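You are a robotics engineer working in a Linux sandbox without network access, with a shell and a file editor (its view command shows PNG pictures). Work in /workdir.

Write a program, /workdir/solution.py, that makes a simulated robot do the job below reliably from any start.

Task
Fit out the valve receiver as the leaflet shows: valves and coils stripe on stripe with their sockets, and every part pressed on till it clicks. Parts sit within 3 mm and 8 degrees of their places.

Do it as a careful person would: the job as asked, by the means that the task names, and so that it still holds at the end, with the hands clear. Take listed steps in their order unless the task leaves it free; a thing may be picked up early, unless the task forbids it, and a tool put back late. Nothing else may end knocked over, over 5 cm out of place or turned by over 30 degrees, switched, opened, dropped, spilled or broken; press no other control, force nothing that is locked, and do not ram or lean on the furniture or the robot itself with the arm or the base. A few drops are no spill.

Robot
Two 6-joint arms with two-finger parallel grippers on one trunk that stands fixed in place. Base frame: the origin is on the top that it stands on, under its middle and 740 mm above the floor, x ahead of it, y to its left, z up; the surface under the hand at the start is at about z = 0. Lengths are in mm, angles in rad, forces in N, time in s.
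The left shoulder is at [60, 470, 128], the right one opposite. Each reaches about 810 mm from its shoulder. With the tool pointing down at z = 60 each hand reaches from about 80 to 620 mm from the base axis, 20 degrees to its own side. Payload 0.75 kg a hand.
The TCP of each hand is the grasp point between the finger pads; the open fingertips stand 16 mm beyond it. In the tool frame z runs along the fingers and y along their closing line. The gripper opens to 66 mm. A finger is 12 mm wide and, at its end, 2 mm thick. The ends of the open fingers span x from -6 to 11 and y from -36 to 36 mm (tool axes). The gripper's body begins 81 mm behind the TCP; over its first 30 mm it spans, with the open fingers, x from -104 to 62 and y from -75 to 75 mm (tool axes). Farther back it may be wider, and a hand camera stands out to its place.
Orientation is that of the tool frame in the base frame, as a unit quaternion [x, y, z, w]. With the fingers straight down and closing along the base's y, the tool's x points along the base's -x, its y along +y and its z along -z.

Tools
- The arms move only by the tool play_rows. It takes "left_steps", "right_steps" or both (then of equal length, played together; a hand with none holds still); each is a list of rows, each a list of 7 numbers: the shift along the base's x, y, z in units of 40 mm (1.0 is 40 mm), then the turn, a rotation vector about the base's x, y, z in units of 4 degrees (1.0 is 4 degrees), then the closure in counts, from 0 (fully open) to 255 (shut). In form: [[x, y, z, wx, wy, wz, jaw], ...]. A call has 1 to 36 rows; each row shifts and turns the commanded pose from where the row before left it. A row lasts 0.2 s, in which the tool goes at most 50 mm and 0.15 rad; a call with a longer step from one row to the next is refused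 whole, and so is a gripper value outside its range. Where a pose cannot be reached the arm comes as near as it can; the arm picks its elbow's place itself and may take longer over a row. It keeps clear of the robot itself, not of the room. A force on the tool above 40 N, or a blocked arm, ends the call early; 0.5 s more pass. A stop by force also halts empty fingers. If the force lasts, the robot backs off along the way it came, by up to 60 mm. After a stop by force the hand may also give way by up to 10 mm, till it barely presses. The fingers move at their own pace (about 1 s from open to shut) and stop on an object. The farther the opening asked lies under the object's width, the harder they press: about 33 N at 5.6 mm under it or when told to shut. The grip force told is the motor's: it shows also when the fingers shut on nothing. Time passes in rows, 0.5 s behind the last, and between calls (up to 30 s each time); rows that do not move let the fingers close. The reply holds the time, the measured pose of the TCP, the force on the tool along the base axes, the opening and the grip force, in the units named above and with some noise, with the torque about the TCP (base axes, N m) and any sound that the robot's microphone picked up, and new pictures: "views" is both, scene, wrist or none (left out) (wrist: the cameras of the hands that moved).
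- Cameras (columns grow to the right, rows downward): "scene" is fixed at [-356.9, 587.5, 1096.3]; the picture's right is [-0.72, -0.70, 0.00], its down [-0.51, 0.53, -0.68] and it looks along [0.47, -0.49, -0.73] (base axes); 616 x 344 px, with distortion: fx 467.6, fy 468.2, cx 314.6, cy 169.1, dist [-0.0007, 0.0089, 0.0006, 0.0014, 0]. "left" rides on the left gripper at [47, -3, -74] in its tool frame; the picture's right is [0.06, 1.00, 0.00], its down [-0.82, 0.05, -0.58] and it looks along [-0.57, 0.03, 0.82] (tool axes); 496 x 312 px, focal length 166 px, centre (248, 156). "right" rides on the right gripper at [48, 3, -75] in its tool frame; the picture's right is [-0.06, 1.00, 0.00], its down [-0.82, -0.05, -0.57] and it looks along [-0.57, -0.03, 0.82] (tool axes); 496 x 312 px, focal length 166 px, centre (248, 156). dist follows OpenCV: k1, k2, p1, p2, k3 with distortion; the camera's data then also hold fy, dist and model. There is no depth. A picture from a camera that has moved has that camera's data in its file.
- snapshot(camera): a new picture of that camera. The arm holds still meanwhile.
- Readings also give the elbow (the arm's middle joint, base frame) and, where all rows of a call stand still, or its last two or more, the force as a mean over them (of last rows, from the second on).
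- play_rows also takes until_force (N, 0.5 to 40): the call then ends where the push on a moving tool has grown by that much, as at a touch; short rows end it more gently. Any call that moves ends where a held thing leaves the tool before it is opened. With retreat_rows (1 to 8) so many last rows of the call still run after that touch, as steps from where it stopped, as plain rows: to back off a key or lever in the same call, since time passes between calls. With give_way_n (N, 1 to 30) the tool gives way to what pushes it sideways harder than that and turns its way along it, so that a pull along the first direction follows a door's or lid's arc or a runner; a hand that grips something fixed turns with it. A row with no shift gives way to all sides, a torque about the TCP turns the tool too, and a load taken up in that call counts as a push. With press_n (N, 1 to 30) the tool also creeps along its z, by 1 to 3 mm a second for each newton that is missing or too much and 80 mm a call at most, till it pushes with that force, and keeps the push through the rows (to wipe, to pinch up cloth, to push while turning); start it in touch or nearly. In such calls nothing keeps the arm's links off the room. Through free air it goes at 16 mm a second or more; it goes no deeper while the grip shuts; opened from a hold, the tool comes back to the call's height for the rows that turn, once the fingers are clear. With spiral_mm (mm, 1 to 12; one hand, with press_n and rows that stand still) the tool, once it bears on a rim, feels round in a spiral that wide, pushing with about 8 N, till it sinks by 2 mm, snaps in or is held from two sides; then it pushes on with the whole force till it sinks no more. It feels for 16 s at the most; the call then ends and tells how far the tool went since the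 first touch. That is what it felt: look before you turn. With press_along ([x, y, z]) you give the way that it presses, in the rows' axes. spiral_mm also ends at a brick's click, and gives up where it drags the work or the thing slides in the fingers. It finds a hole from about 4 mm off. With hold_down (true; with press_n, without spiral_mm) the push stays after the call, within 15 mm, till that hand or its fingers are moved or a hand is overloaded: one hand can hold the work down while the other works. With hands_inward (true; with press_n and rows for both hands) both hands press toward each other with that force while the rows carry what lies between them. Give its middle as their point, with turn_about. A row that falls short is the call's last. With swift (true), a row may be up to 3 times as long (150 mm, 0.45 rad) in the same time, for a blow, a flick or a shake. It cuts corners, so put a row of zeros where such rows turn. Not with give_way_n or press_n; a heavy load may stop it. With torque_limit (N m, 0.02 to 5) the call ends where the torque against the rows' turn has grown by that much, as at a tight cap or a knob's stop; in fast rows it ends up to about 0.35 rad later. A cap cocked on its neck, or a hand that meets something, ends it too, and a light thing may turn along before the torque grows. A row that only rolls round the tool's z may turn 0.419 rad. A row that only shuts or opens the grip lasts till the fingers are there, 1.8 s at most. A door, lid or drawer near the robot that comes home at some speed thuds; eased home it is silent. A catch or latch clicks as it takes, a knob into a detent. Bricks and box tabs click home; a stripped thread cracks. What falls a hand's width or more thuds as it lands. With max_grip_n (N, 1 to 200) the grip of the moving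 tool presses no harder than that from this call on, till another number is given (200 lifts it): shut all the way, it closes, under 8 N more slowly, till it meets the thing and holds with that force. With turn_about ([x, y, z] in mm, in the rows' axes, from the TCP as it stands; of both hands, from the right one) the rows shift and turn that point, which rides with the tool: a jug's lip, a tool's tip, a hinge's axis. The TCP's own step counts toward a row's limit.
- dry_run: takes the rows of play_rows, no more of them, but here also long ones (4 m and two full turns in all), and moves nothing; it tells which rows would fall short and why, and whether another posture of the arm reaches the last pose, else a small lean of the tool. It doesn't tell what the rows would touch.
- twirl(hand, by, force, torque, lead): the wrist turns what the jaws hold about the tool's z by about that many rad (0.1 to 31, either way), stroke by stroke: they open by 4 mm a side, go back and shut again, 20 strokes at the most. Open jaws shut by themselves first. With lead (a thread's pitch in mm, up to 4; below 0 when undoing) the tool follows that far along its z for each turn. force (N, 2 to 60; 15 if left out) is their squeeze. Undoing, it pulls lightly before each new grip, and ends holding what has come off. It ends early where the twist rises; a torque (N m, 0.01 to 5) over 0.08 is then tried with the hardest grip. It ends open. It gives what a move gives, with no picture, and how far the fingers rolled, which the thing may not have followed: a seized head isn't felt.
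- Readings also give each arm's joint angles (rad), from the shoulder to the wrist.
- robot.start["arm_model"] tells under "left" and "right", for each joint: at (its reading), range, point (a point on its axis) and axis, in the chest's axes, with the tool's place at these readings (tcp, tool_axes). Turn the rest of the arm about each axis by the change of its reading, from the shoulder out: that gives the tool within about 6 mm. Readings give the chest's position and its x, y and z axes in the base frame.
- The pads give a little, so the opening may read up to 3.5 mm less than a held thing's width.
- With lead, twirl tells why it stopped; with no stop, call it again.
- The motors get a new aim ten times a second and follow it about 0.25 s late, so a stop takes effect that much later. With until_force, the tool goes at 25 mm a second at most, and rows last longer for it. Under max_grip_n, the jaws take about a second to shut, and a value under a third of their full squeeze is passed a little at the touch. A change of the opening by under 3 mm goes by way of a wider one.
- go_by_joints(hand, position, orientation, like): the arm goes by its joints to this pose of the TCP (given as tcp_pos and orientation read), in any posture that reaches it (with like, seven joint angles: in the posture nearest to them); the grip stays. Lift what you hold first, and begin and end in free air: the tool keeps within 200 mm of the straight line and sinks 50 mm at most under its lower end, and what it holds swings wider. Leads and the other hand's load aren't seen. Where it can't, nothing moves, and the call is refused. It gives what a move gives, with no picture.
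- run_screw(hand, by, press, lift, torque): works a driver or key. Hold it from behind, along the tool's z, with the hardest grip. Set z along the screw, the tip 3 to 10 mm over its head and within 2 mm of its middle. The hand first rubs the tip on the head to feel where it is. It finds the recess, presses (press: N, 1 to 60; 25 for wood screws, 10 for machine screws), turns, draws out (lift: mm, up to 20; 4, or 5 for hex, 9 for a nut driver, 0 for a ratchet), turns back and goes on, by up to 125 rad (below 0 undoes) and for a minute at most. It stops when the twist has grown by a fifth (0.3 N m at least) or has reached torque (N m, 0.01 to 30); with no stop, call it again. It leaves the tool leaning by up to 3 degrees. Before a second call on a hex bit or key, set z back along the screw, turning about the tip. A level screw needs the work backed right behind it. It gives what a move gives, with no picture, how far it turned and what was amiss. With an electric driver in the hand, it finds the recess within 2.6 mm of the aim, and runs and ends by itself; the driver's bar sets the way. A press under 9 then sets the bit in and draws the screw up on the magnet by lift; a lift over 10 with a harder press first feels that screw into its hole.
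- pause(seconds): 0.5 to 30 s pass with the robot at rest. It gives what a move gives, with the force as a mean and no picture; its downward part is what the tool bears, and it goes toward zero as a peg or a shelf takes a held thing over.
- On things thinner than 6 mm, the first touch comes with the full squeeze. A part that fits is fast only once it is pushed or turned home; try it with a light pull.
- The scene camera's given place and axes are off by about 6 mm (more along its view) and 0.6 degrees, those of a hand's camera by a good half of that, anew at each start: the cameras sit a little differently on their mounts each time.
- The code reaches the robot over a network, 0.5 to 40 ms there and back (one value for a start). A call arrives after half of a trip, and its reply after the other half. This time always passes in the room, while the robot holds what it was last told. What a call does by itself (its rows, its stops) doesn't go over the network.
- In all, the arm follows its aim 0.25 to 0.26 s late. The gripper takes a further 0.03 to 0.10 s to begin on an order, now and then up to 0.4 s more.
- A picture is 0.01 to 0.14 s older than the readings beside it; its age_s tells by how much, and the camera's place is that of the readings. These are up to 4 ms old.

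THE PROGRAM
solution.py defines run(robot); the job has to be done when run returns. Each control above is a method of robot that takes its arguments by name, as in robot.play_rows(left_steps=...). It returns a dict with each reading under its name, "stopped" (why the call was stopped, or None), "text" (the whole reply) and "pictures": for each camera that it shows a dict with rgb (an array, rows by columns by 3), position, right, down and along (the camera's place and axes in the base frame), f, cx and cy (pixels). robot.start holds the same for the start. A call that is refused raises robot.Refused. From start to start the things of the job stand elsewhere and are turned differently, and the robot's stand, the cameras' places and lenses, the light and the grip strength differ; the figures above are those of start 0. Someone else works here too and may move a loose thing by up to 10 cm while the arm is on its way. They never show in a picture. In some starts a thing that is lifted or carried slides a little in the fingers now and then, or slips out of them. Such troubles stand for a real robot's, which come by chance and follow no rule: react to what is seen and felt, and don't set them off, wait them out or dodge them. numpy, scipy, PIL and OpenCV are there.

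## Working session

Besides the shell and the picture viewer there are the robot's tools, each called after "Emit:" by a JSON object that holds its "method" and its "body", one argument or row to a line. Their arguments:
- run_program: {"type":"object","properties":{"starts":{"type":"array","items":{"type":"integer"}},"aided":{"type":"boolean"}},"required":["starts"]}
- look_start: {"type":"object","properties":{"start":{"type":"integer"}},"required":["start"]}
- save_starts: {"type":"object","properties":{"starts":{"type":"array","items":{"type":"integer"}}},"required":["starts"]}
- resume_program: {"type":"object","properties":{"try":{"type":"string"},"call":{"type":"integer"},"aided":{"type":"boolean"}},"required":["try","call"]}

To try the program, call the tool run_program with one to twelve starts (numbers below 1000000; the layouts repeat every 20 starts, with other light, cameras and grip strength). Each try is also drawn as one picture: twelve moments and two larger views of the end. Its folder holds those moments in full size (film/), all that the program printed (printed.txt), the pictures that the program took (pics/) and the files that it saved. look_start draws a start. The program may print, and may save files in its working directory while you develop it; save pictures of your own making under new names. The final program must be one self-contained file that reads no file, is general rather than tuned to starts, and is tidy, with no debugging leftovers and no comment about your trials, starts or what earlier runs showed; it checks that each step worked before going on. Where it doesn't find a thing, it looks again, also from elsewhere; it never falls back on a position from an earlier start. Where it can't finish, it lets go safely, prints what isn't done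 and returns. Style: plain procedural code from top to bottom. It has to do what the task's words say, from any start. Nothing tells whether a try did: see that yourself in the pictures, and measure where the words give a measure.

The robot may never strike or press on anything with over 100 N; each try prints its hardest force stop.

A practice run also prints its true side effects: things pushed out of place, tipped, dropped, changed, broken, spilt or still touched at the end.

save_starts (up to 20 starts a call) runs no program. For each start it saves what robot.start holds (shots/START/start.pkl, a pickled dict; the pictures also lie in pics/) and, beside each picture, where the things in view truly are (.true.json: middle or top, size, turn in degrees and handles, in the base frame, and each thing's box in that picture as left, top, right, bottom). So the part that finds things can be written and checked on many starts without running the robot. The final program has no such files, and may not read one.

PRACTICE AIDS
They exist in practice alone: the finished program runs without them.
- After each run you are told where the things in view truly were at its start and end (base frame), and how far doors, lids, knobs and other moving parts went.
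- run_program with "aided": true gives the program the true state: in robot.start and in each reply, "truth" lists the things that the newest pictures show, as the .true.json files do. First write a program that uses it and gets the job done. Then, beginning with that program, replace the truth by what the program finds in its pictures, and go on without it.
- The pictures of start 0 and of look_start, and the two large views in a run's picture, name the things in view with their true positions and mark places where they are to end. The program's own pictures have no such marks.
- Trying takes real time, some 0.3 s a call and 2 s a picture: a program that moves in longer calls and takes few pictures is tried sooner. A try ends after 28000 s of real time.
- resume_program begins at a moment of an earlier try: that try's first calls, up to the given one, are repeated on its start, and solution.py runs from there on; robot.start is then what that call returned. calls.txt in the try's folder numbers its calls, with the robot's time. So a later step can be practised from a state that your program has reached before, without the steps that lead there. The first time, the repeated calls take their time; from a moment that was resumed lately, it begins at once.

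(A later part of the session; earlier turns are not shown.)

Emit:
{"method": "run_program", "body": {
  "starts": [2,19],
  "aided": true
}}

```text
start 2: the program crashed; ended at 7 s after 4 calls; force stops 0; side effects: none; picture: runs/005_start2/film.png
truly, at the start (base frame, mm): small valve middle [305.0, 188.0, 24.0], turned 71.0 degrees; small valve middle [227.0, 119.0, 24.0], turned 104.0 degrees; tall valve middle [512.0, -55.0, 30.0], turned 97.0 degrees; black metal valve middle [176.0, -136.0, 42.0], turned -115.0 degrees; red coil middle [236.0, -180.0, 24.0], turned -88.0 degrees; green coil middle [420.0, -402.0, 16.0], turned 15.0 degrees; blue crystal middle [247.0, -80.0, 14.0], turned -46.0 degrees; screening can middle [472.0, 191.0, 56.0], turned -90.0 degrees; fluted knob middle [230.0, 54.0, 20.0], turned 1.0 degrees; screening can middle [406.0, 127.0, 56.0], turned 66.0 degrees; fluted knob middle [197.0, 221.0, 15.0], turned 13.0 degrees; receiver chassis middle [374.0, -64.0, 65.0], turned -90.0 degrees; blue work board middle [374.0, -64.0, 13.0], turned -90.0 degrees; receiver leaflet middle [656.0, -56.0, 133.0], turned -89.0 degrees; orange t-shirt middle [278.0, 398.0, 51.0], its own corners (two of the hem, then the upper outer ends) [[279.0, 484.0, 1.0], [250.0, 446.0, 2.0], [187.0, 320.0, 1.0], [207.0, 464.0, 1.0]], the middle of its top edge [241.0, 344.0, 77.0], 11% lying open; folded blue t-shirt middle [582.0, 387.0, 29.0], turned -89.0 degrees
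truly, at the end (base frame, mm): small valve middle [305.0, 188.0, 24.0], turned 71.0 degrees; small valve middle [227.0, 119.0, 24.0], turned 104.0 degrees; tall valve middle [512.0, -55.0, 30.0], turned 97.0 degrees; black metal valve middle [176.0, -136.0, 42.0], turned -115.0 degrees; red coil middle [236.0, -180.0, 24.0], turned -88.0 degrees; green coil middle [420.0, -402.0, 16.0], turned 15.0 degrees; blue crystal middle [247.0, -80.0, 14.0], turned -46.0 degrees; yellow crystal middle [535.0, -301.0, 20.0], turned 95.0 degrees; screening can middle [472.0, 191.0, 56.0], turned -90.0 degrees; fluted knob middle [230.0, 54.0, 20.0], turned 1.0 degrees; screening can middle [406.0, 127.0, 56.0], turned 66.0 degrees; fluted knob middle [197.0, 221.0, 15.0], turned 13.0 degrees; receiver chassis middle [374.0, -64.0, 65.0], turned -90.0 degrees; green t-shirt middle [329.0, -518.0, 42.0], its own corners (two of the hem, then the upper outer ends) [[293.0, -397.0, 2.0], [195.0, -551.0, 11.0], [265.0, -576.0, 11.0], [343.0, -464.0, 1.0]], the middle of its top edge [277.0, -623.0, 8.0], 12% lying open; blue work board middle [374.0, -64.0, 13.0], turned -90.0 degrees; orange t-shirt middle [278.0, 398.0, 51.0], its own corners (two of the hem, then the upper outer ends) [[279.0, 484.0, 1.0], [250.0, 446.0, 2.0], [187.0, 320.0, 1.0], [207.0, 464.0, 1.0]], the middle of its top edge [241.0, 344.0, 77.0], 11% lying open
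Traceback (most recent call last):
  File "solution.py", line 704, in run
    L,R=begin(r)
        ~~~~~^^^
  File "<string>", line 47, in begin
  File "<string>", line 31, in look
  File "solution.py", line 599, in locate_camera
    q = read_joints(hand)
  File "solution.py", line 306, in read_joints
    q = np.array(world.reading[hand.side + "_joint angles"])[[0, 1, 3, 4, 5, 6]]
                 ~~~~~~~~~~~~~^^^^^^^^^^^^^^^^^^^^^^^^^^^^^
KeyError: 'left_joint angles'

start 19: the program crashed; ended at 7 s after 4 calls; force stops 0; side effects: none; picture: runs/005_start19/film.png
truly, at the start (base frame, mm): small valve middle [321.0, 279.0, 15.0], turned 1.0 degrees; small valve middle [202.0, 104.0, 41.0], turned -37.0 degrees; tall valve middle [506.0, -126.0, 30.0], turned 93.0 degrees; black metal valve middle [543.0, -372.0, 42.0], turned -159.0 degrees; red coil middle [179.0, -83.0, 40.0], turned -95.0 degrees; green coil middle [469.0, -281.0, 25.0], turned -89.0 degrees; blue crystal middle [210.0, -349.0, 13.0], turned -127.0 degrees; yellow crystal middle [221.0, -170.0, 14.0], turned -46.0 degrees; screening can middle [588.0, 202.0, 20.0], turned -88.0 degrees; fluted knob middle [145.0, 84.0, 11.0], turned 155.0 degrees; screening can middle [249.0, 46.0, 56.0], turned -179.0 degrees; fluted knob middle [515.0, -2.0, 20.0], turned 48.0 degrees; receiver chassis middle [374.0, -64.0, 65.0], turned -90.0 degrees; blue work board middle [374.0, -64.0, 13.0], turned -90.0 degrees; green t-shirt middle [328.0, -518.0, 42.0], its own corners (two of the hem, then the upper outer ends) [[292.0, -397.0, 2.0], [195.0, -551.0, 11.0], [265.0, -576.0, 11.0], [342.0, -465.0, 1.0]], the middle of its top edge [277.0, -623.0, 8.0], 12% lying open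; receiver leaflet middle [655.0, -67.0, 133.0], turned -92.0 degrees
truly, at the end (base frame, mm): small valve middle [321.0, 279.0, 15.0], turned 1.0 degrees; small valve middle [202.0, 104.0, 41.0], turned -37.0 degrees; tall valve middle [506.0, -126.0, 30.0], turned 93.0 degrees; black metal valve middle [543.0, -372.0, 42.0], turned -159.0 degrees; red coil middle [179.0, -83.0, 40.0], turned -95.0 degrees; green coil middle [469.0, -281.0, 25.0], turned -89.0 degrees; blue crystal middle [210.0, -349.0, 13.0], turned -127.0 degrees; yellow crystal middle [221.0, -170.0, 14.0], turned -46.0 degrees; screening can middle [588.0, 202.0, 20.0], turned -88.0 degrees; fluted knob middle [145.0, 84.0, 11.0], turned 155.0 degrees; screening can middle [249.0, 46.0, 56.0], turned -179.0 degrees; fluted knob middle [515.0, -2.0, 20.0], turned 48.0 degrees; receiver chassis middle [374.0, -64.0, 65.0], turned -90.0 degrees; blue work board middle [374.0, -64.0, 13.0], turned -90.0 degrees; green t-shirt middle [328.0, -518.0, 42.0], its own corners (two of the hem, then the upper outer ends) [[292.0, -397.0, 2.0], [195.0, -551.0, 11.0], [265.0, -576.0, 11.0], [342.0, -465.0, 1.0]], the middle of its top edge [277.0, -623.0, 8.0], 12% lying open; orange t-shirt middle [278.0, 398.0, 51.0], its own corners (two of the hem, then the upper outer ends) [[279.0, 484.0, 1.0], [250.0, 446.0, 2.0], [187.0, 320.0, 1.0], [208.0, 464.0, 1.0]], the middle of its top edge [241.0, 345.0, 77.0], 11% lying open
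Traceback (most recent call last):
  File "solution.py", line 704, in run
    L,R=begin(r)
        ~~~~~^^^
  File "<string>", line 47, in begin
  File "<string>", line 31, in look
  File "solution.py", line 599, in locate_camera
    q = read_joints(hand)
  File "solution.py", line 306, in read_joints
    q = np.array(world.reading[hand.side + "_joint angles"])[[0, 1, 3, 4, 5, 6]]
                 ~~~~~~~~~~~~~^^^^^^^^^^^^^^^^^^^^^^^^^^^^^
KeyError: 'left_joint angles'
```

```bash
cd /workdir; ls; ls src dev runs; wc -l src/* dev/*.py
```

```text
dev
pics
runs
shots
solution.py
src
start0
v
dev:
__pycache__
aid.py
ba.py
base.py
build.py
cal.pkl
cal.py
cal2.pkl
cal3.pkl
eng.py
errm.py
exp1.py
fing.py
fing2.py
fing3.py
fix.py
kin0.py
logger.py
mont.py
rect0.py
resp.py
resp2.py
sol.py
t_cal.py
tab.py
tab2.py
up.py

runs:
002_start0
003_start0
003_start1
003_start2
004_start2
005_start19
005_start2

src:
10_geometry.py
20_things.py
30_arms.py
40_cameras.py
50_travel.py
   209 src/10_geometry.py
    41 src/20_things.py
   184 src/30_arms.py
   202 src/40_cameras.py
    53 src/50_travel.py
    49 dev/aid.py
    37 dev/ba.py
    72 dev/base.py
     5 dev/build.py
    16 dev/cal.py
   120 dev/eng.py
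    31 dev/errm.py
    23 dev/exp1.py
    20 dev/fing.py
    55 dev/fing2.py
    20 dev/fing3.py
    18 dev/fix.py
    22 dev/kin0.py
     9 dev/logger.py
    19 dev/mont.py
    23 dev/rect0.py
    18 dev/resp.py
    26 dev/resp2.py
   689 dev/sol.py
    12 dev/t_cal.py
     9 dev/tab.py
    11 dev/tab2.py
     6 dev/up.py
  1999 total
```

```bash
cd /workdir; cat src/00* src/10_geometry.py src/20_things.py 2>/dev/null
```

```text
"""Fits out the valve receiver: valves, cans, coils, crystals and knobs, in the leaflet's order."""
from types import SimpleNamespace as Record

import cv2
import numpy as np

# ---------------------------------------------------------------- poses

UP = np.array([0.0, 0.0, 1.0])


def pose(rotation=np.eye(3), position=(0, 0, 0)):
    m = np.eye(4)
    m[:3, :3], m[:3, 3] = rotation, position
    return m


def shift(x, y, z):
    return pose(position=(x, y, z))


def turn(vector):
    return cv2.Rodrigues(np.asarray(vector, float))[0]


def turn_vector(rotation):
    sine = np.array([rotation[2, 1] - rotation[1, 2], rotation[0, 2] - rotation[2, 0],
                     rotation[1, 0] - rotation[0, 1]]) / 2
    size, cosine = np.linalg.norm(sine), (np.trace(rotation) - 1) / 2
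    if cosine < -0.99:
        return cv2.Rodrigues(np.ascontiguousarray(rotation))[0].ravel()
    return sine * np.arctan2(size, cosine) / max(size, 1e-12)


def rx(a):
    return np.array([[1, 0, 0], [0, np.cos(a), -np.sin(a)], [0, np.sin(a), np.cos(a)]])


def ry(a):
    return np.array([[np.cos(a), 0, np.sin(a)], [0, 1, 0], [-np.sin(a), 0, np.cos(a)]])


def rz(a):
    return np.array([[np.cos(a), -np.sin(a), 0], [np.sin(a), np.cos(a), 0], [0, 0, 1]])


def inverse(m):
    return pose(m[:3, :3].T, -m[:3, :3].T @ m[:3, 3])


def apply(m, points):
    return np.asarray(points) @ m[:3, :3].T + m[:3, 3]


def nudged(m, step):
    """m turned about its own origin by step[:3] and shifted by step[3:], in the outer axes."""
    return pose(turn(step[:3]) @ m[:3, :3], m[:3, 3] + step[3:])


def difference(a, b):
    """The step for which nudged(b, step) is a."""
    return np.r_[turn_vector(a[:3, :3] @ b[:3, :3].T), a[:3, 3] - b[:3, 3]]


def raised(m, height):
    return shift(0, 0, height) @ m


def unit(v):
    return v / np.maximum(np.linalg.norm(v, axis=-1, keepdims=True), 1e-12)


def wrap(a):
    return (a + np.pi) % (2 * np.pi) - np.pi


def leaning(heading, lean, roll=0.0):
    """Tool axes: fingers down, then leant towards the heading with the camera underneath (degrees)."""
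    return rz(np.radians(heading)) @ ry(np.pi - np.radians(lean)) @ rz(np.radians(roll))


# ---------------------------------------------------------------- solids

def box(x0, x1, y0, y1, z0, z1, side=(0, 0, 0), top=None):
    return Record(round=False, pose=shift((x0 + x1) / 2, (y0 + y1) / 2, (z0 + z1) / 2),
                  size=np.array([x1 - x0, y1 - y0, z1 - z0]) / 2, side=side, top=top or side)


def cone(x, y, z0, z1, r0, r1, side=(0, 0, 0), top=None):
    return Record(round=True, pose=shift(x, y, z0), size=np.array([z1 - z0, r0, r1], float),
                  side=side, top=top or side)


def placed(m, solids):
    return [Record(round=s.round, pose=m @ s.pose, size=s.size, side=s.side, top=s.top) for s in solids]


def bounds(s):
    """Middle and radius of a ball round the solid."""
    if s.round:
        return s.pose[:3, 3] + s.pose[:3, 2] * s.size[0] / 2, np.hypot(s.size[0] / 2, s.size[1:].max())
    return s.pose[:3, 3], np.linalg.norm(s.size)


def distance(solids, points, far=40.0):
    """Signed distance of each point from the nearest solid, up to far."""
    best = np.full(len(points), far)
    if not len(points):
        return best
    low, high = points.min(0) - far, points.max(0) + far
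    for s in solids:
        middle, radius = bounds(s)
        if (middle + radius < low).any() or (middle - radius > high).any():
            continue
        p = (points - s.pose[:3, 3]) @ s.pose[:3, :3]
        if s.round:
            height, r0, r1 = s.size
            radius = r0 + (r1 - r0) * np.clip(p[:, 2] / height, 0, 1)
            out = np.stack([np.hypot(p[:, 0], p[:, 1]) - radius, np.abs(p[:, 2] - height / 2) - height / 2])
        else:
            out = (np.abs(p) - s.size).T
        best = np.minimum(best, np.sqrt((np.maximum(out, 0) ** 2).sum(0)) + np.minimum(out.max(0), 0))
    return best


def ray_hits(s, origin, rays):
    """Distance along each ray to the solid, and whether it meets an end face."""
    o = (origin - s.pose[:3, 3]) @ s.pose[:3, :3]
    d = rays @ s.pose[:3, :3]
    d = np.where(np.abs(d) < 1e-9, 1e-9, d)
    if not s.round:
        entry = (-np.sign(d) * s.size - o) / d
        near, far = entry.max(1), ((np.sign(d) * s.size - o) / d).min(1)
        return np.where((near < far) & (near > 0), near, np.inf), entry.argmax(1) == 2
    height, r0, r1 = s.size
    slope = (r1 - r0) / height
    radius = r0 + slope * o[2]
    a = d[:, 0] ** 2 + d[:, 1] ** 2 - (slope * d[:, 2]) ** 2
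    b = o[0] * d[:, 0] + o[1] * d[:, 1] - radius * slope * d[:, 2]
    root = b * b - a * (o[0] ** 2 + o[1] ** 2 - radius ** 2)
    wall = (-b - np.sqrt(np.maximum(root, 0))) / np.where(np.abs(a) < 1e-12, 1e-12, a)
    z = o[2] + wall * d[:, 2]
    wall = np.where((root > 0) & (z >= 0) & (z <= height) & (wall > 0), wall, np.inf)
    upward = d[:, 2] > 0
    end = (np.where(upward, 0, height) - o[2]) / d[:, 2]
    inside = np.hypot(o[0] + end * d[:, 0], o[1] + end * d[:, 1]) <= np.where(upward, r0, r1)
    end = np.where(inside & (end > 0), end, np.inf)
    return np.minimum(wall, end), end < wall


def cast(solids, origin, rays):
    """Distance, index and colour of the first solid that each ray meets."""
    depth, index, colour = np.full(len(rays), np.inf), np.full(len(rays), -1), np.zeros((len(rays), 3))
    for i, s in enumerate(solids):
        middle, radius = bounds(s)
        to = middle - origin
        spare = to @ to - radius ** 2
        near = np.nonzero(rays @ to > np.sqrt(spare))[0] if spare > 0 else np.arange(len(rays))
        if len(near):
            t, end = ray_hits(s, origin, rays[near])
            first = t < depth[near]
            near = near[first]
            depth[near], index[near] = t[first], i
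            colour[near] = np.where(end[first, None], s.top, s.side)
    return depth, index, colour


def outline(s, origin, spacing):
    """Points and tangents along the edges of the solid as seen from origin, spacing (rad) apart."""
    o = (origin - s.pose[:3, 3]) @ s.pose[:3, :3]
    step = np.clip(spacing * np.linalg.norm(o), 0.5, 12)
    lines, points, tangents = [], [np.zeros((0, 3))], [np.zeros((0, 3))]
    if s.round:
        height, r0, r1 = s.size
        for z, r in ((0, r0), (height, r1))[int(height < 1):]:
            a = np.linspace(0, 2 * np.pi, int(np.clip(2 * np.pi * r / step, 6, 64)), endpoint=False)
            points.append(np.stack([r * np.cos(a), r * np.sin(a), z + 0 * a], 1))
            tangents.append(np.stack([-np.sin(a), np.cos(a), 0 * a], 1))
        cosine = (r0 + (r1 - r0) * o[2] / height) / max(np.hypot(o[0], o[1]), 1e-6)
        for sign in (-1, 1) if abs(cosine) < 1 else ():
            out = rz(np.arctan2(o[1], o[0]) + sign * np.arccos(cosine))[:, 0]
            lines.append((out * r0, out * r1 + UP * height))
    else:
        for along, b, c in ((0, 1, 2), (1, 2, 0), (2, 0, 1)):
            for sb, sc in ((-1, -1), (-1, 1), (1, -1), (1, 1)):
                if o[b] * sb > s.size[b] or o[c] * sc > s.size[c]:
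                    middle, half = np.zeros(3), np.eye(3)[along] * s.size[along]
                    middle[b], middle[c] = sb * s.size[b], sc * s.size[c]
                    lines.append((middle - half, middle + half))
    for a, b in lines:
        count = int(min(np.linalg.norm(b - a) / step, 60))
        if count:
            points.append(a + (np.arange(count)[:, None] + 0.5) / count * (b - a))
            tangents.append(np.tile(unit(b - a), (count, 1)))
    return apply(s.pose, np.vstack(points)), np.vstack(tangents) @ s.pose[:3, :3].T


def skin(s, step):
    """Points spread over the surface of the solid."""
    if s.round:
        height, r0, r1 = s.size
        a = np.linspace(0, 2 * np.pi, 12, endpoint=False)
        rings = [np.stack([r * np.cos(a), r * np.sin(a), t * height + 0 * a], 1)
                 for t in np.linspace(0, 1, int(height / step) + 2) for r in [r0 + (r1 - r0) * t]]
        return apply(s.pose, np.vstack(rings + [[0, 0, 0], [0, 0, height]]))
    grid = np.stack(np.meshgrid(*[np.linspace(-h, h, int(2 * h / step) + 2) for h in s.size]), -1).reshape(-1, 3)
    return apply(s.pose, grid[(np.abs(grid) > s.size - 1e-6).any(1)])


# ---------------------------------------------------------------- the receiver on its work board

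BOARD_TOP, DECK, SOCKET_TOP, HOLDER_TOP, RING_TOP = 9.0, 59.0, 74.0, 71.3, 24.0
SOCKETS = {"V1": (432.6, 53.4), "RED": (432.6, -11.4), "V2": (432.6, -76.2),
           "GREEN": (372.7, 21.0), "OUTPUT": (372.7, -49.9), "RECT": (372.7, -121.9)}
HOLDERS = {"BLUE": (311.2, -23.6), "YELLOW": (311.2, -80.3)}
SHAFTS = {"GAIN": (315.3, 49.3), "TUNE": (315.3, -165.3)}
RINGS = [(368.6, 128.3), (368.6, 194.1), (368.6, -252.3), (368.6, -319.1), (472.7, -250.2), (472.7, -316.9)]
SLOTS = [(272.6, -319.3), (272.6, -252.5)]
TABLE = [box(-150, 900, -900, 900, -40, 0, (165, 158, 140))]


def receiver():
    """The board with its rings and slots, and the bare chassis."""
    wood, wood_side = (145, 114, 80), (60, 46, 33)
    solids = [box(214, 534, -354, 226, 0, BOARD_TOP, (110, 85, 58), (58, 80, 100)),
              box(285.5, 461.6, -209.5, 81.7, BOARD_TOP, DECK, (54, 60, 61), (98, 103, 99)),
              box(396.8, 456.5, -203.2, -133.5, DECK, 120.5, (25, 25, 25), (42, 42, 42)),
              cone(357.6, -189.4, DECK, 102, 13.2, 13.2, (75, 75, 73), (125, 125, 122)),
              box(216.1, 225.8, -120, -10, BOARD_TOP, BOARD_TOP + 0.2, (185, 185, 175))]
    for x, y in SOCKETS.values():
        solids += [cone(x, y, DECK, SOCKET_TOP, 17.5, 17.5, (32, 21, 16), (70, 48, 40)),
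                   cone(x, y, SOCKET_TOP, SOCKET_TOP + 0.1, 3.6, 3.6, (10, 8, 8))]
    for (x, y), label in zip(HOLDERS.values(), ((48, 66, 115), (165, 128, 45))):
        solids += [box(x - 7.6, x + 7.6, y - 15.1, y + 15.1, DECK, HOLDER_TOP, (105, 100, 90), (215, 212, 197)),
                   box(x - 17, x - 11.4, y - 15, y + 15, DECK, DECK + 0.2, label)]
    for x, y in SHAFTS.values():
        solids += [cone(x, y, DECK, DECK + 4.3, 6.4, 6.4, (55, 46, 27), (110, 86, 40)),
                   cone(x, y, DECK + 4.3, DECK + 20.7, 3, 3, (72, 68, 60), (135, 135, 133))]
    for x, y in RINGS:
        solids += [cone(x, y, BOARD_TOP, RING_TOP, 15.1, 15.1, wood_side, wood),
                   cone(x, y, RING_TOP, RING_TOP + 0.1, 11.4, 11.4, (45, 41, 35))]
    for x, y in SLOTS:
        solids += [box(x + d - 3.4, x + d + 3.4, y - 15.1, y + 15.1, BOARD_TOP, 20.2, wood_side, wood)
                   for d in (-5.4, 5.4)]
    return solids


RECEIVER = receiver()
```

```bash
cd /workdir; cat src/30_arms.py src/40_cameras.py src/50_travel.py
```

```text
# ---------------------------------------------------------------- arms

SHOULDERS = {"left": np.array([60.0, 470, 128]), "right": np.array([60.0, -470, 128])}
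UPPER_ARM, FOREARM, HAND_LENGTH = np.array([59.55, 0, 300]), 300.0, 199.75
JOINT_LOW = np.array([-2.6, -1.7, 0.42, -2.9, 0.3, -2.95])
JOINT_HIGH = np.array([2.6, 1.17, 2.75, 2.9, 2.13, 2.95])
JOINT_PLAY = np.array([0.004, 0.014, 0.009, 0.004, 0.0045, 0.0045])
FULL_OPENING = 66.0
HAND_BODY = [box(-32, 30, -75, 75, -116, -81), box(34, 62, -14, 14, -97, -71),
             box(-110, -58, -22, 22, -146, -97), box(-38, 38, -38, 38, -215, -116)]
BODY_POINTS = np.vstack([skin(s, 22) for s in HAND_BODY])
# cross-sections of a finger: z, x from and to, y from and to beyond half the opening
FINGER = np.array([[16, -3, 10, 0, 2.5], [8, -6, 11, 0.7, 5.5], [0, -8, 13, 1.5, 9], [-12, -12, 15, 2.7, 14],
                   [-26, -16, 18, 4, 19.5], [-39, -21, 21, 5.5, 25], [-48, -25, 27, 6.5, 27],
                   [-58, -25, 25, 7.5, 28], [-70, -23, 21, 8, 28]])
FINGER_POINTS = np.array([(x, y, z) for z, x0, x1, y0, y1 in FINGER for x in (x0, (x0 + x1) / 2, x1)
                          for y in (y0, y1)])

robot = None
world = Record(reading=None, hands={}, parts=[])


def forward(side, q):
    rotation = rz(q[0]) @ ry(q[1])
    position = SHOULDERS[side] + rotation @ UPPER_ARM
    rotation = rotation @ ry(q[2])
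    position = position + rotation[:, 2] * FOREARM
    rotation = rotation @ rz(q[3]) @ ry(q[4]) @ rz(q[5])
    return pose(rotation, position + rotation[:, 2] * HAND_LENGTH)


def solve_joints(side, m):
    """Joint angles (elbow up) for a tool pose, or None if the arm is too short."""
    wrist = m[:3, 3] - HAND_LENGTH * m[:3, 2] - SHOULDERS[side]
    upper, offset = np.linalg.norm(UPPER_ARM), np.arctan2(UPPER_ARM[0], UPPER_ARM[2])
    cosine = (wrist @ wrist - upper ** 2 - FOREARM ** 2) / (2 * upper * FOREARM)
    if abs(cosine) > 1:
        return None
    bend = np.arccos(cosine)
    waist = np.arctan2(wrist[1], wrist[0])
    shoulder = (np.arctan2(np.hypot(wrist[0], wrist[1]), wrist[2]) - offset
                - np.arctan2(FOREARM * np.sin(bend), upper + FOREARM * cosine))
    w = (rz(waist) @ ry(shoulder + bend + offset)).T @ m[:3, :3]
    return np.array([waist, shoulder, bend + offset, np.arctan2(w[1, 2], w[0, 2]),
                     np.arccos(np.clip(w[2, 2], -1, 1)), np.arctan2(w[2, 1], -w[2, 0])])


def read_pose(side):
    quaternion = unit(np.array(world.reading[side + "_orientation"]))
    half = np.arctan2(np.linalg.norm(quaternion[:3]), quaternion[3])
    return pose(turn(2 * half * unit(quaternion[:3])), world.reading[side + "_tcp_pos"])


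def read_joints(hand):
    """The joint angles, refined by the more exact reading of the tool's pose."""
    q = np.array(world.reading[hand.side + "_joint angles"])[[0, 1, 3, 4, 5, 6]]
    if hand.side == "left":
        q = q * [-1, 1, 1, -1, 1, -1]
    fine = solve_joints(hand.side, read_pose(hand.side))
    return fine if fine is not None and np.abs(fine - q).max() < 0.01 else q


def opening(hand):
    return world.reading[hand.side + "_gripper_width"]


def base_error(hand, errors):
    return nudged(shift(*SHOULDERS[hand.side]), errors[6:12]) @ shift(*-SHOULDERS[hand.side])


def tool_at(hand, q, errors=None):
    """Where the tool truly is at these readings. errors: of the joints, the arm's base and the camera's mount."""
    errors = hand.errors if errors is None else errors
    return base_error(hand, errors) @ forward(hand.side, q + errors[:6])


def tool(hand):
    return tool_at(hand, read_joints(hand))


def mount(hand, errors=None):
    return nudged(hand.mount, (hand.errors if errors is None else errors)[12:])


def joints_for(hand, m, spare=0.0):
    """The readings at which the tool truly is at m, or None if they are not well inside the joints' ranges."""
    q = solve_joints(hand.side, inverse(base_error(hand, hand.errors)) @ m)
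    if q is None:
        return None
    q = q - hand.errors[:6]
    return q if (q > JOINT_LOW + spare).all() and (q < JOINT_HIGH - spare).all() else None


def finger_points(width):
    one = FINGER_POINTS + [0, width / 2, 0]
    return np.vstack([one, one * [1, -1, 1]])


def arm_solids(hand, q):
    """Forearm and hand, for the other arm to keep clear of."""
    m = tool_at(hand, q)
    along = rz(q[0]) @ ry(q[1] + q[2])
    forearm = pose(along, m[:3, 3] - HAND_LENGTH * m[:3, 2])
    return (placed(m, HAND_BODY + [box(-25, 27, -60, 60, -81, 16)])
            + placed(forearm, [cone(0, 0, -FOREARM - 40, 30, 42, 42)]))


def forearm_points(hand, q):
    m = tool_at(hand, q)
    along = (rz(q[0]) @ ry(q[1] + q[2]))[:, 2]
    return m[:3, 3] - HAND_LENGTH * m[:3, 2] - np.linspace(0, FOREARM, 7)[:, None] * along


def jaw_count(width):
    return float(np.clip(255 * (1 - width / FULL_OPENING), 0, 255))


def play(hand, rows, **options):
    world.reading = robot.play_rows(**{hand.side + "_steps": rows}, **options)
    return world.reading


def drive(hand, path, rest=0, **options):
    """Plays a path of joint readings, leading each joint by its play so that friction does not hold it back."""
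    q = read_joints(hand)
    for start in range(0, len(path), 32):
        before, slack, rows = q, hand.slack, []
        aim = forward(hand.side, q + slack)
        for target in path[start:start + 32]:
            moving = np.abs(target - q) > 0.0006
            slack = np.where(moving, np.sign(target - q) * JOINT_PLAY, slack)
            q = np.where(moving, target, q)
            step = difference(forward(hand.side, q + slack), aim)
            aim = forward(hand.side, q + slack)
            count = int(max(np.linalg.norm(step[:3]) / 0.148, np.linalg.norm(step[3:]) / 49.5)) + 1
            rows += [[*step[3:] / 40 / count, *np.degrees(step[:3]) / 4 / count, hand.jaw]] * count
        rows += [[0, 0, 0, 0, 0, 0, hand.jaw]] * rest * (start + 32 >= len(path))
        for first in range(0, len(rows), 36):
            if play(hand, rows[first:first + 36], **options)["stopped"]:
                break
        reached = read_joints(hand)
        hand.slack = np.where(np.abs(reached - before) > 0.03, slack,
                              np.clip(slack + q - reached, -1.2 * JOINT_PLAY, 1.2 * JOINT_PLAY))
        if world.reading["stopped"]:
            return False
        q = reached
    return True


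def line_path(hand, start, goal, step=25.0):
    """Joint readings along a straight line of the tool, or None if the arm cannot follow it."""
    change = difference(goal, start)
    count = int(max(np.linalg.norm(change[3:]) / step, np.linalg.norm(change[:3]) / (0.004 * step))) + 1
    path = [joints_for(hand, nudged(start, change * i / count)) for i in range(1, count + 1)]
    if any(q is None for q in path) or any(np.abs(a - b).max() > 0.6 for a, b in zip(path, path[1:])):
        return None
    return path


def joint_path(hand, start, goal):
    poses = [forward(hand.side, start + (goal - start) * t) for t in np.linspace(0, 1, 7)]
    steps = np.array([difference(a, b) for a, b in zip(poses, poses[1:])])
    count = int(6 * max(np.linalg.norm(steps[:, :3], axis=1).max() / 0.13,
                        np.linalg.norm(steps[:, 3:], axis=1).max() / 42)) + 1
    return [start + (goal - start) * i / count for i in range(1, count + 1)]


def settle(hand, goal, tolerance=0.7, point=(0, 0, 0), tries=5):
    """Corrects the tool's pose until the given point of it is within tolerance."""
    for attempt in range(tries + 1):
        now, q = tool(hand), joints_for(hand, goal)
        miss = np.linalg.norm(apply(goal, point) - apply(now, point))
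        if miss < tolerance and np.linalg.norm(difference(goal, now)[:3]) < 0.015 * tolerance:
            break
        if attempt == tries or q is None or not drive(hand, [q]):
            break
    return miss


def set_opening(hand, width, **options):
    hand.jaw = jaw_count(width)
    play(hand, [[0, 0, 0, 0, 0, 0, hand.jaw]] * 2, **options)


# ---------------------------------------------------------------- pictures and edges

FOCAL, CENTRE, WIDTH, HEIGHT = 166.0, np.array([247.5, 155.5]), 496, 312
# straight stretches of the outline of the finger on the +y side, with the finger to their one side
FINGER_RIM = np.array([[[0.4, 0, 15.5], [7.2, 0.1, 15.7]], [[8.9, 3.2, 13.9], [15.3, 15.5, -16.4]],
                       [[24.8, 10.5, -44], [26, 23.4, -44.1]], [[-22, 5.9, -43.4], [-2.1, 0.3, 12.7]],
                       [[10.3, 6.1, -41.9], [8.7, 5.8, -34.9]], [[17.8, 7.4, -51.3], [10.8, 6.8, -43.8]],
                       [[3.5, 7.4, -56.3], [14.9, 7.6, -56.1]]])


def project(camera, points):
    p = (np.asarray(points) - camera[:3, 3]) @ camera[:3, :3]
    return p[..., :2] / np.maximum(p[..., 2:], 1e-3) * FOCAL + CENTRE


def rays_of(camera, pixels):
    return unit(np.concatenate([(pixels - CENTRE) / FOCAL, np.ones(pixels.shape[:-1] + (1,))], -1) @ camera[:3, :3].T)


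def log_colour(rgb):
    return np.log(np.asarray(rgb, np.float32) + 20)


def sample(image, pixels):
    flat = np.clip(pixels, -9, 9999).astype(np.float32).reshape(-1, 2)
    if not len(flat):
        return np.zeros(pixels.shape[:-1] + image.shape[2:], image.dtype)
    grid = np.vstack([flat, np.zeros((-len(flat) % 256, 2), np.float32)]).reshape(-1, 256, 2)
    values = cv2.remap(image, grid, None, cv2.INTER_LINEAR, borderMode=cv2.BORDER_REPLICATE)
    return values.reshape((-1,) + image.shape[2:])[:len(flat)].reshape(pixels.shape[:-1] + image.shape[2:])


def finger_mask(camera_mount, width, margin=3):
    """1 where the picture shows a finger, and along the picture's border."""
    mask = np.zeros((HEIGHT, WIDTH), np.uint8)
    corners = np.array([[(x, y + width / 2, z) for x in (x0, x1) for y in (y0, y1)] for z, x0, x1, y0, y1 in FINGER])
    corners[0, :, 0] += [2, 2, -1, -1]
    corners[1:3, :, 0] += [2, 2, -1, -1]
    for sign in (-1, 1):
        for pair in zip(corners, corners[1:]):
            pixels = np.clip(project(camera_mount, np.vstack(pair) * [1, sign, 1]), -3000, 3000)
            cv2.fillConvexPoly(mask, cv2.convexHull(np.rint(pixels).astype(np.int32)), 1)
    mask = cv2.dilate(mask, np.ones((2 * margin + 1,) * 2))
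    mask[:2] = mask[-2:] = mask[:, :2] = mask[:, -2:] = 1
    return mask.astype(np.float32)


def model_edges(own, others, camera, mask, spacing=3.0):
    """The visible edge points of own: place, normal in the picture, colour step and which solid."""
    origin = camera[:3, 3]
    pieces = [outline(s, origin, spacing / FOCAL) for s in own]
    points, tangents = np.vstack([p[0] for p in pieces]), np.vstack([p[1] for p in pieces])
    owner = np.concatenate([np.full(len(p[0]), i) for i, p in enumerate(pieces)])
    pixels = project(camera, points)
    keep = ((points - origin) @ camera[:3, 2] > 15) & (sample(mask, pixels) < 0.1)
    points, tangents, owner, pixels = points[keep], tangents[keep], owner[keep], pixels[keep]
    normals = unit(project(camera, points + 0.1 * tangents) - pixels)[:, ::-1] * [-1, 1]
    depth, index, colour = cast(own + others, origin,
                                rays_of(camera, np.vstack([pixels, pixels - 0.8 * normals, pixels + 0.8 * normals])))
    index, colour = index.reshape(3, -1), colour.reshape(3, -1, 3)
    steps = log_colour(colour[2]) - log_colour(colour[1])
    keep = ((depth[:len(points)] > np.linalg.norm(points - origin, axis=1) - 1)
            & (np.linalg.norm(steps, axis=1) > 0.1) & (index[1:] == owner).any(0))
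    return Record(points=points[keep], normals=normals[keep], steps=steps[keep], owner=owner[keep])


def find_edges(image, pixels, normals, steps, reach):
    """Offset along each normal to the best edge with the expected colour step, and a weight for it."""
    offsets = np.arange(-reach - 0.5, reach + 0.51, 0.5)
    profile = sample(image, pixels[:, None] + offsets[None, :, None] * normals[:, None])
    gradient, offsets = profile[:, 2:] - profile[:, :-2], offsets[1:-1]
    size = np.linalg.norm(steps, axis=1)
    along = np.einsum("nsk,nk->ns", gradient, steps / size[:, None])
    fit = along - 0.5 * np.sqrt(np.maximum((gradient ** 2).sum(2) - along ** 2, 0))
    peak = (fit[:, 1:-1] >= fit[:, :-2]) & (fit[:, 1:-1] > fit[:, 2:])
    score = peak * np.minimum(fit[:, 1:-1] / (0.35 * size[:, None]), 1.2) * np.exp(-(offsets[1:-1] / reach) ** 2)
    i, k = np.arange(len(pixels)), score.argmax(1) + 1
    a, b, c = along[i, k - 1], along[i, k], along[i, k + 1]
    found = offsets[k] + 0.5 * np.clip(0.5 * (a - c) / np.minimum(a - 2 * b + c, -1e-6), -1, 1)
    return found, np.clip(fit[i, k] / (0.3 * size), 0, 1) * (score.max(1) > 0) * (fit[i, k] > 0.04)


def edge_motion(camera, points, normals, pivot):
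    """How far each edge point moves along its normal when it is nudged about the pivot."""
    p = (points - camera[:3, 3]) @ camera[:3, :3]
    slope = np.c_[normals, -(normals * p[:, :2]).sum(1) / p[:, 2]] * FOCAL / p[:, 2:] @ camera[:3, :3].T
    return np.c_[np.cross(points - pivot, slope), slope]


def robust_step(motion, found, weight, reach, stiffness, strain):
    """The step that best explains the edge offsets, against a spring that is already strained."""
    step = np.zeros(motion.shape[1])
    for _ in range(4):
        trust = weight / (1 + ((found - motion @ step) / (0.3 * reach)) ** 2) ** 2
        information = motion.T @ (motion * trust[:, None])
        step = np.linalg.solve(information + stiffness, motion.T @ (trust * found) - stiffness @ strain)
    return step, trust, information


def coarse_turn(image, pixels, edges, reach):
    """The turn of the camera, up to reach degrees, that lays the most model edges on edges of the picture."""
    soft = cv2.GaussianBlur(image, (0, 0), 1.2)
    gradient = np.dstack([cv2.Sobel(soft, -1, 1, 0), cv2.Sobel(soft, -1, 0, 1)]) / 8
    some = slice(None, None, len(pixels) // 300 + 1)
    steps, normals = edges.steps[some], edges.normals[some]
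    wanted = (np.c_[steps * normals[:, :1], steps * normals[:, 1:]] / (0.2 * (steps ** 2).sum(1))[:, None])
    rays = rays_of(np.eye(4), pixels[some])
    pans = np.radians(np.arange(-reach, reach + 0.01, 0.7))
    best = (-1, None)
    for roll in np.radians(np.arange(-reach, reach + 0.01, 1.5)):
        turns = np.array([turn((a, b, roll)) for a in pans for b in pans])
        spots = np.rint(project(np.eye(4), np.einsum("rij,nj->rni", turns, rays))).astype(int)
        seen = gradient[np.clip(spots[..., 1], 0, HEIGHT - 1), np.clip(spots[..., 0], 0, WIDTH - 1)]
        scores = np.clip(np.einsum("rnk,nk->rn", seen, wanted.astype(np.float32)), -0.3, 1).mean(1)
        best = max(best, (scores.max(), turns[scores.argmax()].T), key=lambda pair: pair[0])
    return best[1]


# ---------------------------------------------------------------- calibration

def new_hand(side):
    picture = robot.start["pictures"][side]
    camera = pose(turn(turn_vector(np.c_[picture["right"], picture["down"], picture["along"]])), picture["position"])
    spread = np.r_[np.radians([1.0, 1.0, 1.0, 3.0, 2.0, 4.0]), np.radians([0.8, 0.8, 0.1]), [4, 4, 4],
                   np.radians([0.4, 0.4, 0.4]), [4, 3, 4]]
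    return Record(side=side, mount=inverse(read_pose(side)) @ camera, errors=np.zeros(18),
                  covariance=np.diag(spread ** 2), slack=np.zeros(6), jaw=0.0, held=None)


def learn(hand, sensitivity, innovation, noise):
    """One Kalman update of the hand's errors."""
    gain = hand.covariance @ sensitivity.T @ np.linalg.inv(sensitivity @ hand.covariance @ sensitivity.T + noise)
    hand.errors = hand.errors + gain @ innovation
    hand.covariance = (np.eye(18) - gain @ sensitivity) @ hand.covariance


def calibrate_mount(hand, rgb):
    """Finds how the camera sits on the hand from the outline of the open fingers."""
    image = log_colour(rgb)
    along = FINGER_RIM[:, 1] - FINGER_RIM[:, 0]
    points = (FINGER_RIM[:, :1] + np.linspace(0, 1, 12)[:, None] * along[:, None]).reshape(-1, 3)
    points, along = points + [0, FULL_OPENING / 2, 0], np.repeat(along, 12, 0)
    points, along = np.vstack([points, points * [1, -1, 1]]), np.vstack([along, along * [-1, 1, -1]])
    stiffness, fits = np.diag([1e4] * 3 + [0.05] * 3), []
    for start in [(0, 0, 0)] + [tuple(7 * sign * axis) for axis in np.eye(3) for sign in (-1, 1)]:
        camera = shift(*start) @ hand.mount
        for reach in (20, 14, 9, 6, 4, 2):
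            pixels = project(camera, points)
            normals = unit(project(camera, points + 0.01 * along) - pixels)[:, ::-1] * [1, -1]
            found, weight = find_edges(image, pixels, normals, np.full((len(points), 3), 0.7), reach)
            weight = weight * ((pixels > 2) & (pixels < [WIDTH - 3, HEIGHT - 3])).all(1)
            step, trust, information = robust_step(-edge_motion(camera, points, normals, camera[:3, 3]), found,
                                                   weight, reach, stiffness, difference(camera, hand.mount))
            camera = nudged(camera, step)
        fits.append((trust.mean(), camera, information))
    quality, camera, information = max(fits, key=lambda fit: fit[0])
    if quality > 0.35:
        noise = 3 * np.linalg.inv(information + stiffness) + np.diag([0.002] * 3 + [0.3] * 3) ** 2
        learn(hand, np.eye(18)[12:], difference(camera, mount(hand)), noise)
    return quality


def locate_camera(hand, rgb, solids):
    """The view of this picture, with the camera's pose fitted to the receiver; the hand learns from the fit."""
    q = read_joints(hand)
    expected = tool_at(hand, q) @ mount(hand)
    sensitivity = np.stack([difference(tool_at(hand, q, e) @ mount(hand, e), expected) / 1e-4
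                            for e in hand.errors + 1e-4 * np.eye(18)], 1)
    scatter = np.diag([0.002] * 3 + [0.6] * 3) ** 2
    doubt = sensitivity @ hand.covariance @ sensitivity.T + scatter
    view = Record(rgb=rgb, image=log_colour(rgb), camera=expected, hand=hand, quality=0.0, width=opening(hand),
                  mask=finger_mask(mount(hand), opening(hand)))
    mask = view.mask
    if hand.held is not None:
        mask = mask.copy()
        pixels = project(mount(hand), apply(hand.grip, hand.held.kind.points))
        hull = cv2.convexHull(np.rint(np.clip(pixels, -3000, 3000)).astype(np.int32))
        cv2.fillConvexPoly(mask, hull, 1)
        cv2.polylines(mask, [hull], True, 1, 9)
    camera, stiffness = expected, np.linalg.inv(2 * doubt)
    edges = model_edges(RECEIVER, solids + TABLE, camera, mask)
    if len(edges.points) < 60:
        return view
    blur = np.degrees(np.sqrt(np.diag(doubt)[:3].max() + np.diag(doubt)[3:].max() / 200 ** 2))
    reaches = (3, 2, 1.5)
    if blur > 0.5:
        camera = camera @ pose(coarse_turn(view.image, project(camera, edges.points), edges, min(9, 1 + 2.5 * blur)))
        reaches = (6, 5, 4, 3, 2, 1.5)
    for reach in reaches:
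        if reach in (6, 4):
            edges = model_edges(RECEIVER, solids + TABLE, camera, mask)
        found, weight = find_edges(view.image, project(camera, edges.points), edges.normals, edges.steps, reach)
        step, trust, information = robust_step(-edge_motion(camera, edges.points, edges.normals, camera[:3, 3]),
                                               found, weight, reach, stiffness, difference(camera, expected))
        camera = nudged(camera, step)
    view.quality = trust.mean() if len(trust) else 0.0
    if view.quality > 0.25 and trust.sum() > 40:
        view.camera = camera
        learn(hand, sensitivity, difference(camera, expected), scatter + 4 * np.linalg.inv(information + stiffness))
    return view


# ---------------------------------------------------------------- moving clear of things

def other_hand(hand):
    return world.hands["left" if hand.side == "right" else "right"]


def clearance(hand, q, solids, width, load=None):
    """Least distance of hand, forearm and load (points in the tool's frame) from the solids."""
    m = tool_at(hand, q)
    points = np.vstack([BODY_POINTS, finger_points(width)] + ([load] if load is not None else []))
    gaps = distance(solids, np.vstack([apply(m, points), forearm_points(hand, q)]), 80.0)
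    return min(gaps[:-7].min(), gaps[-7:].min() - 42)


def load_points(hand):
    return None if hand.held is None else apply(hand.grip, hand.held.kind.points)


def route(hand, goal, solids, margin=18.0):
    """A path of joint readings to goal that keeps clear of the solids, lifting the arm as little as needed."""
    start, width, load = read_joints(hand), opening(hand), load_points(hand)
    ends = [(tool_at(hand, q)[:3, 3], clearance(hand, q, solids, width, load)) for q in (start, goal)]

    def free(a, b):
        count = 2 * len(joint_path(hand, a, b))
        for t in sorted(np.arange(1, count + 1) / count, key=lambda t: abs(t - 0.5)):
            q = a + (b - a) * t
            here = tool_at(hand, q)[:3, 3]
            need = min([margin] + [gap - 2 + 0.1 * np.linalg.norm(here - end) for end, gap in ends])
            if clearance(hand, q, solids, width, load) < need:
                return False
        return True

    def lifted(q):
        m, found = tool_at(hand, q), [(0, q)]
        for height in (30, 70, 120):
            for option in (joints_for(hand, raised(m, height)), q - [0, height / 500, 0, 0, 0, 0]):
                if option is not None and np.abs(option - q).max() < 1 and free(q, option):
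                    found.append((height, option))
                    break
        folded = q + [0, -0.45, 0.2, 0, 0, 0]
        return found + ([(200, folded)] if free(q, folded) else [])

    if free(start, goal):
        return joint_path(hand, start, goal)
    pairs = [(up + down, a, b) for up, a in lifted(start) for down, b in lifted(goal)]
    for _, a, b in sorted(pairs, key=lambda pair: pair[0])[1:]:
        if free(a, b):
            legs = [(start, a), (a, b), (b, goal)]
            return [q for leg in legs if leg[0] is not leg[1] for q in joint_path(hand, *leg)]
    return None
```

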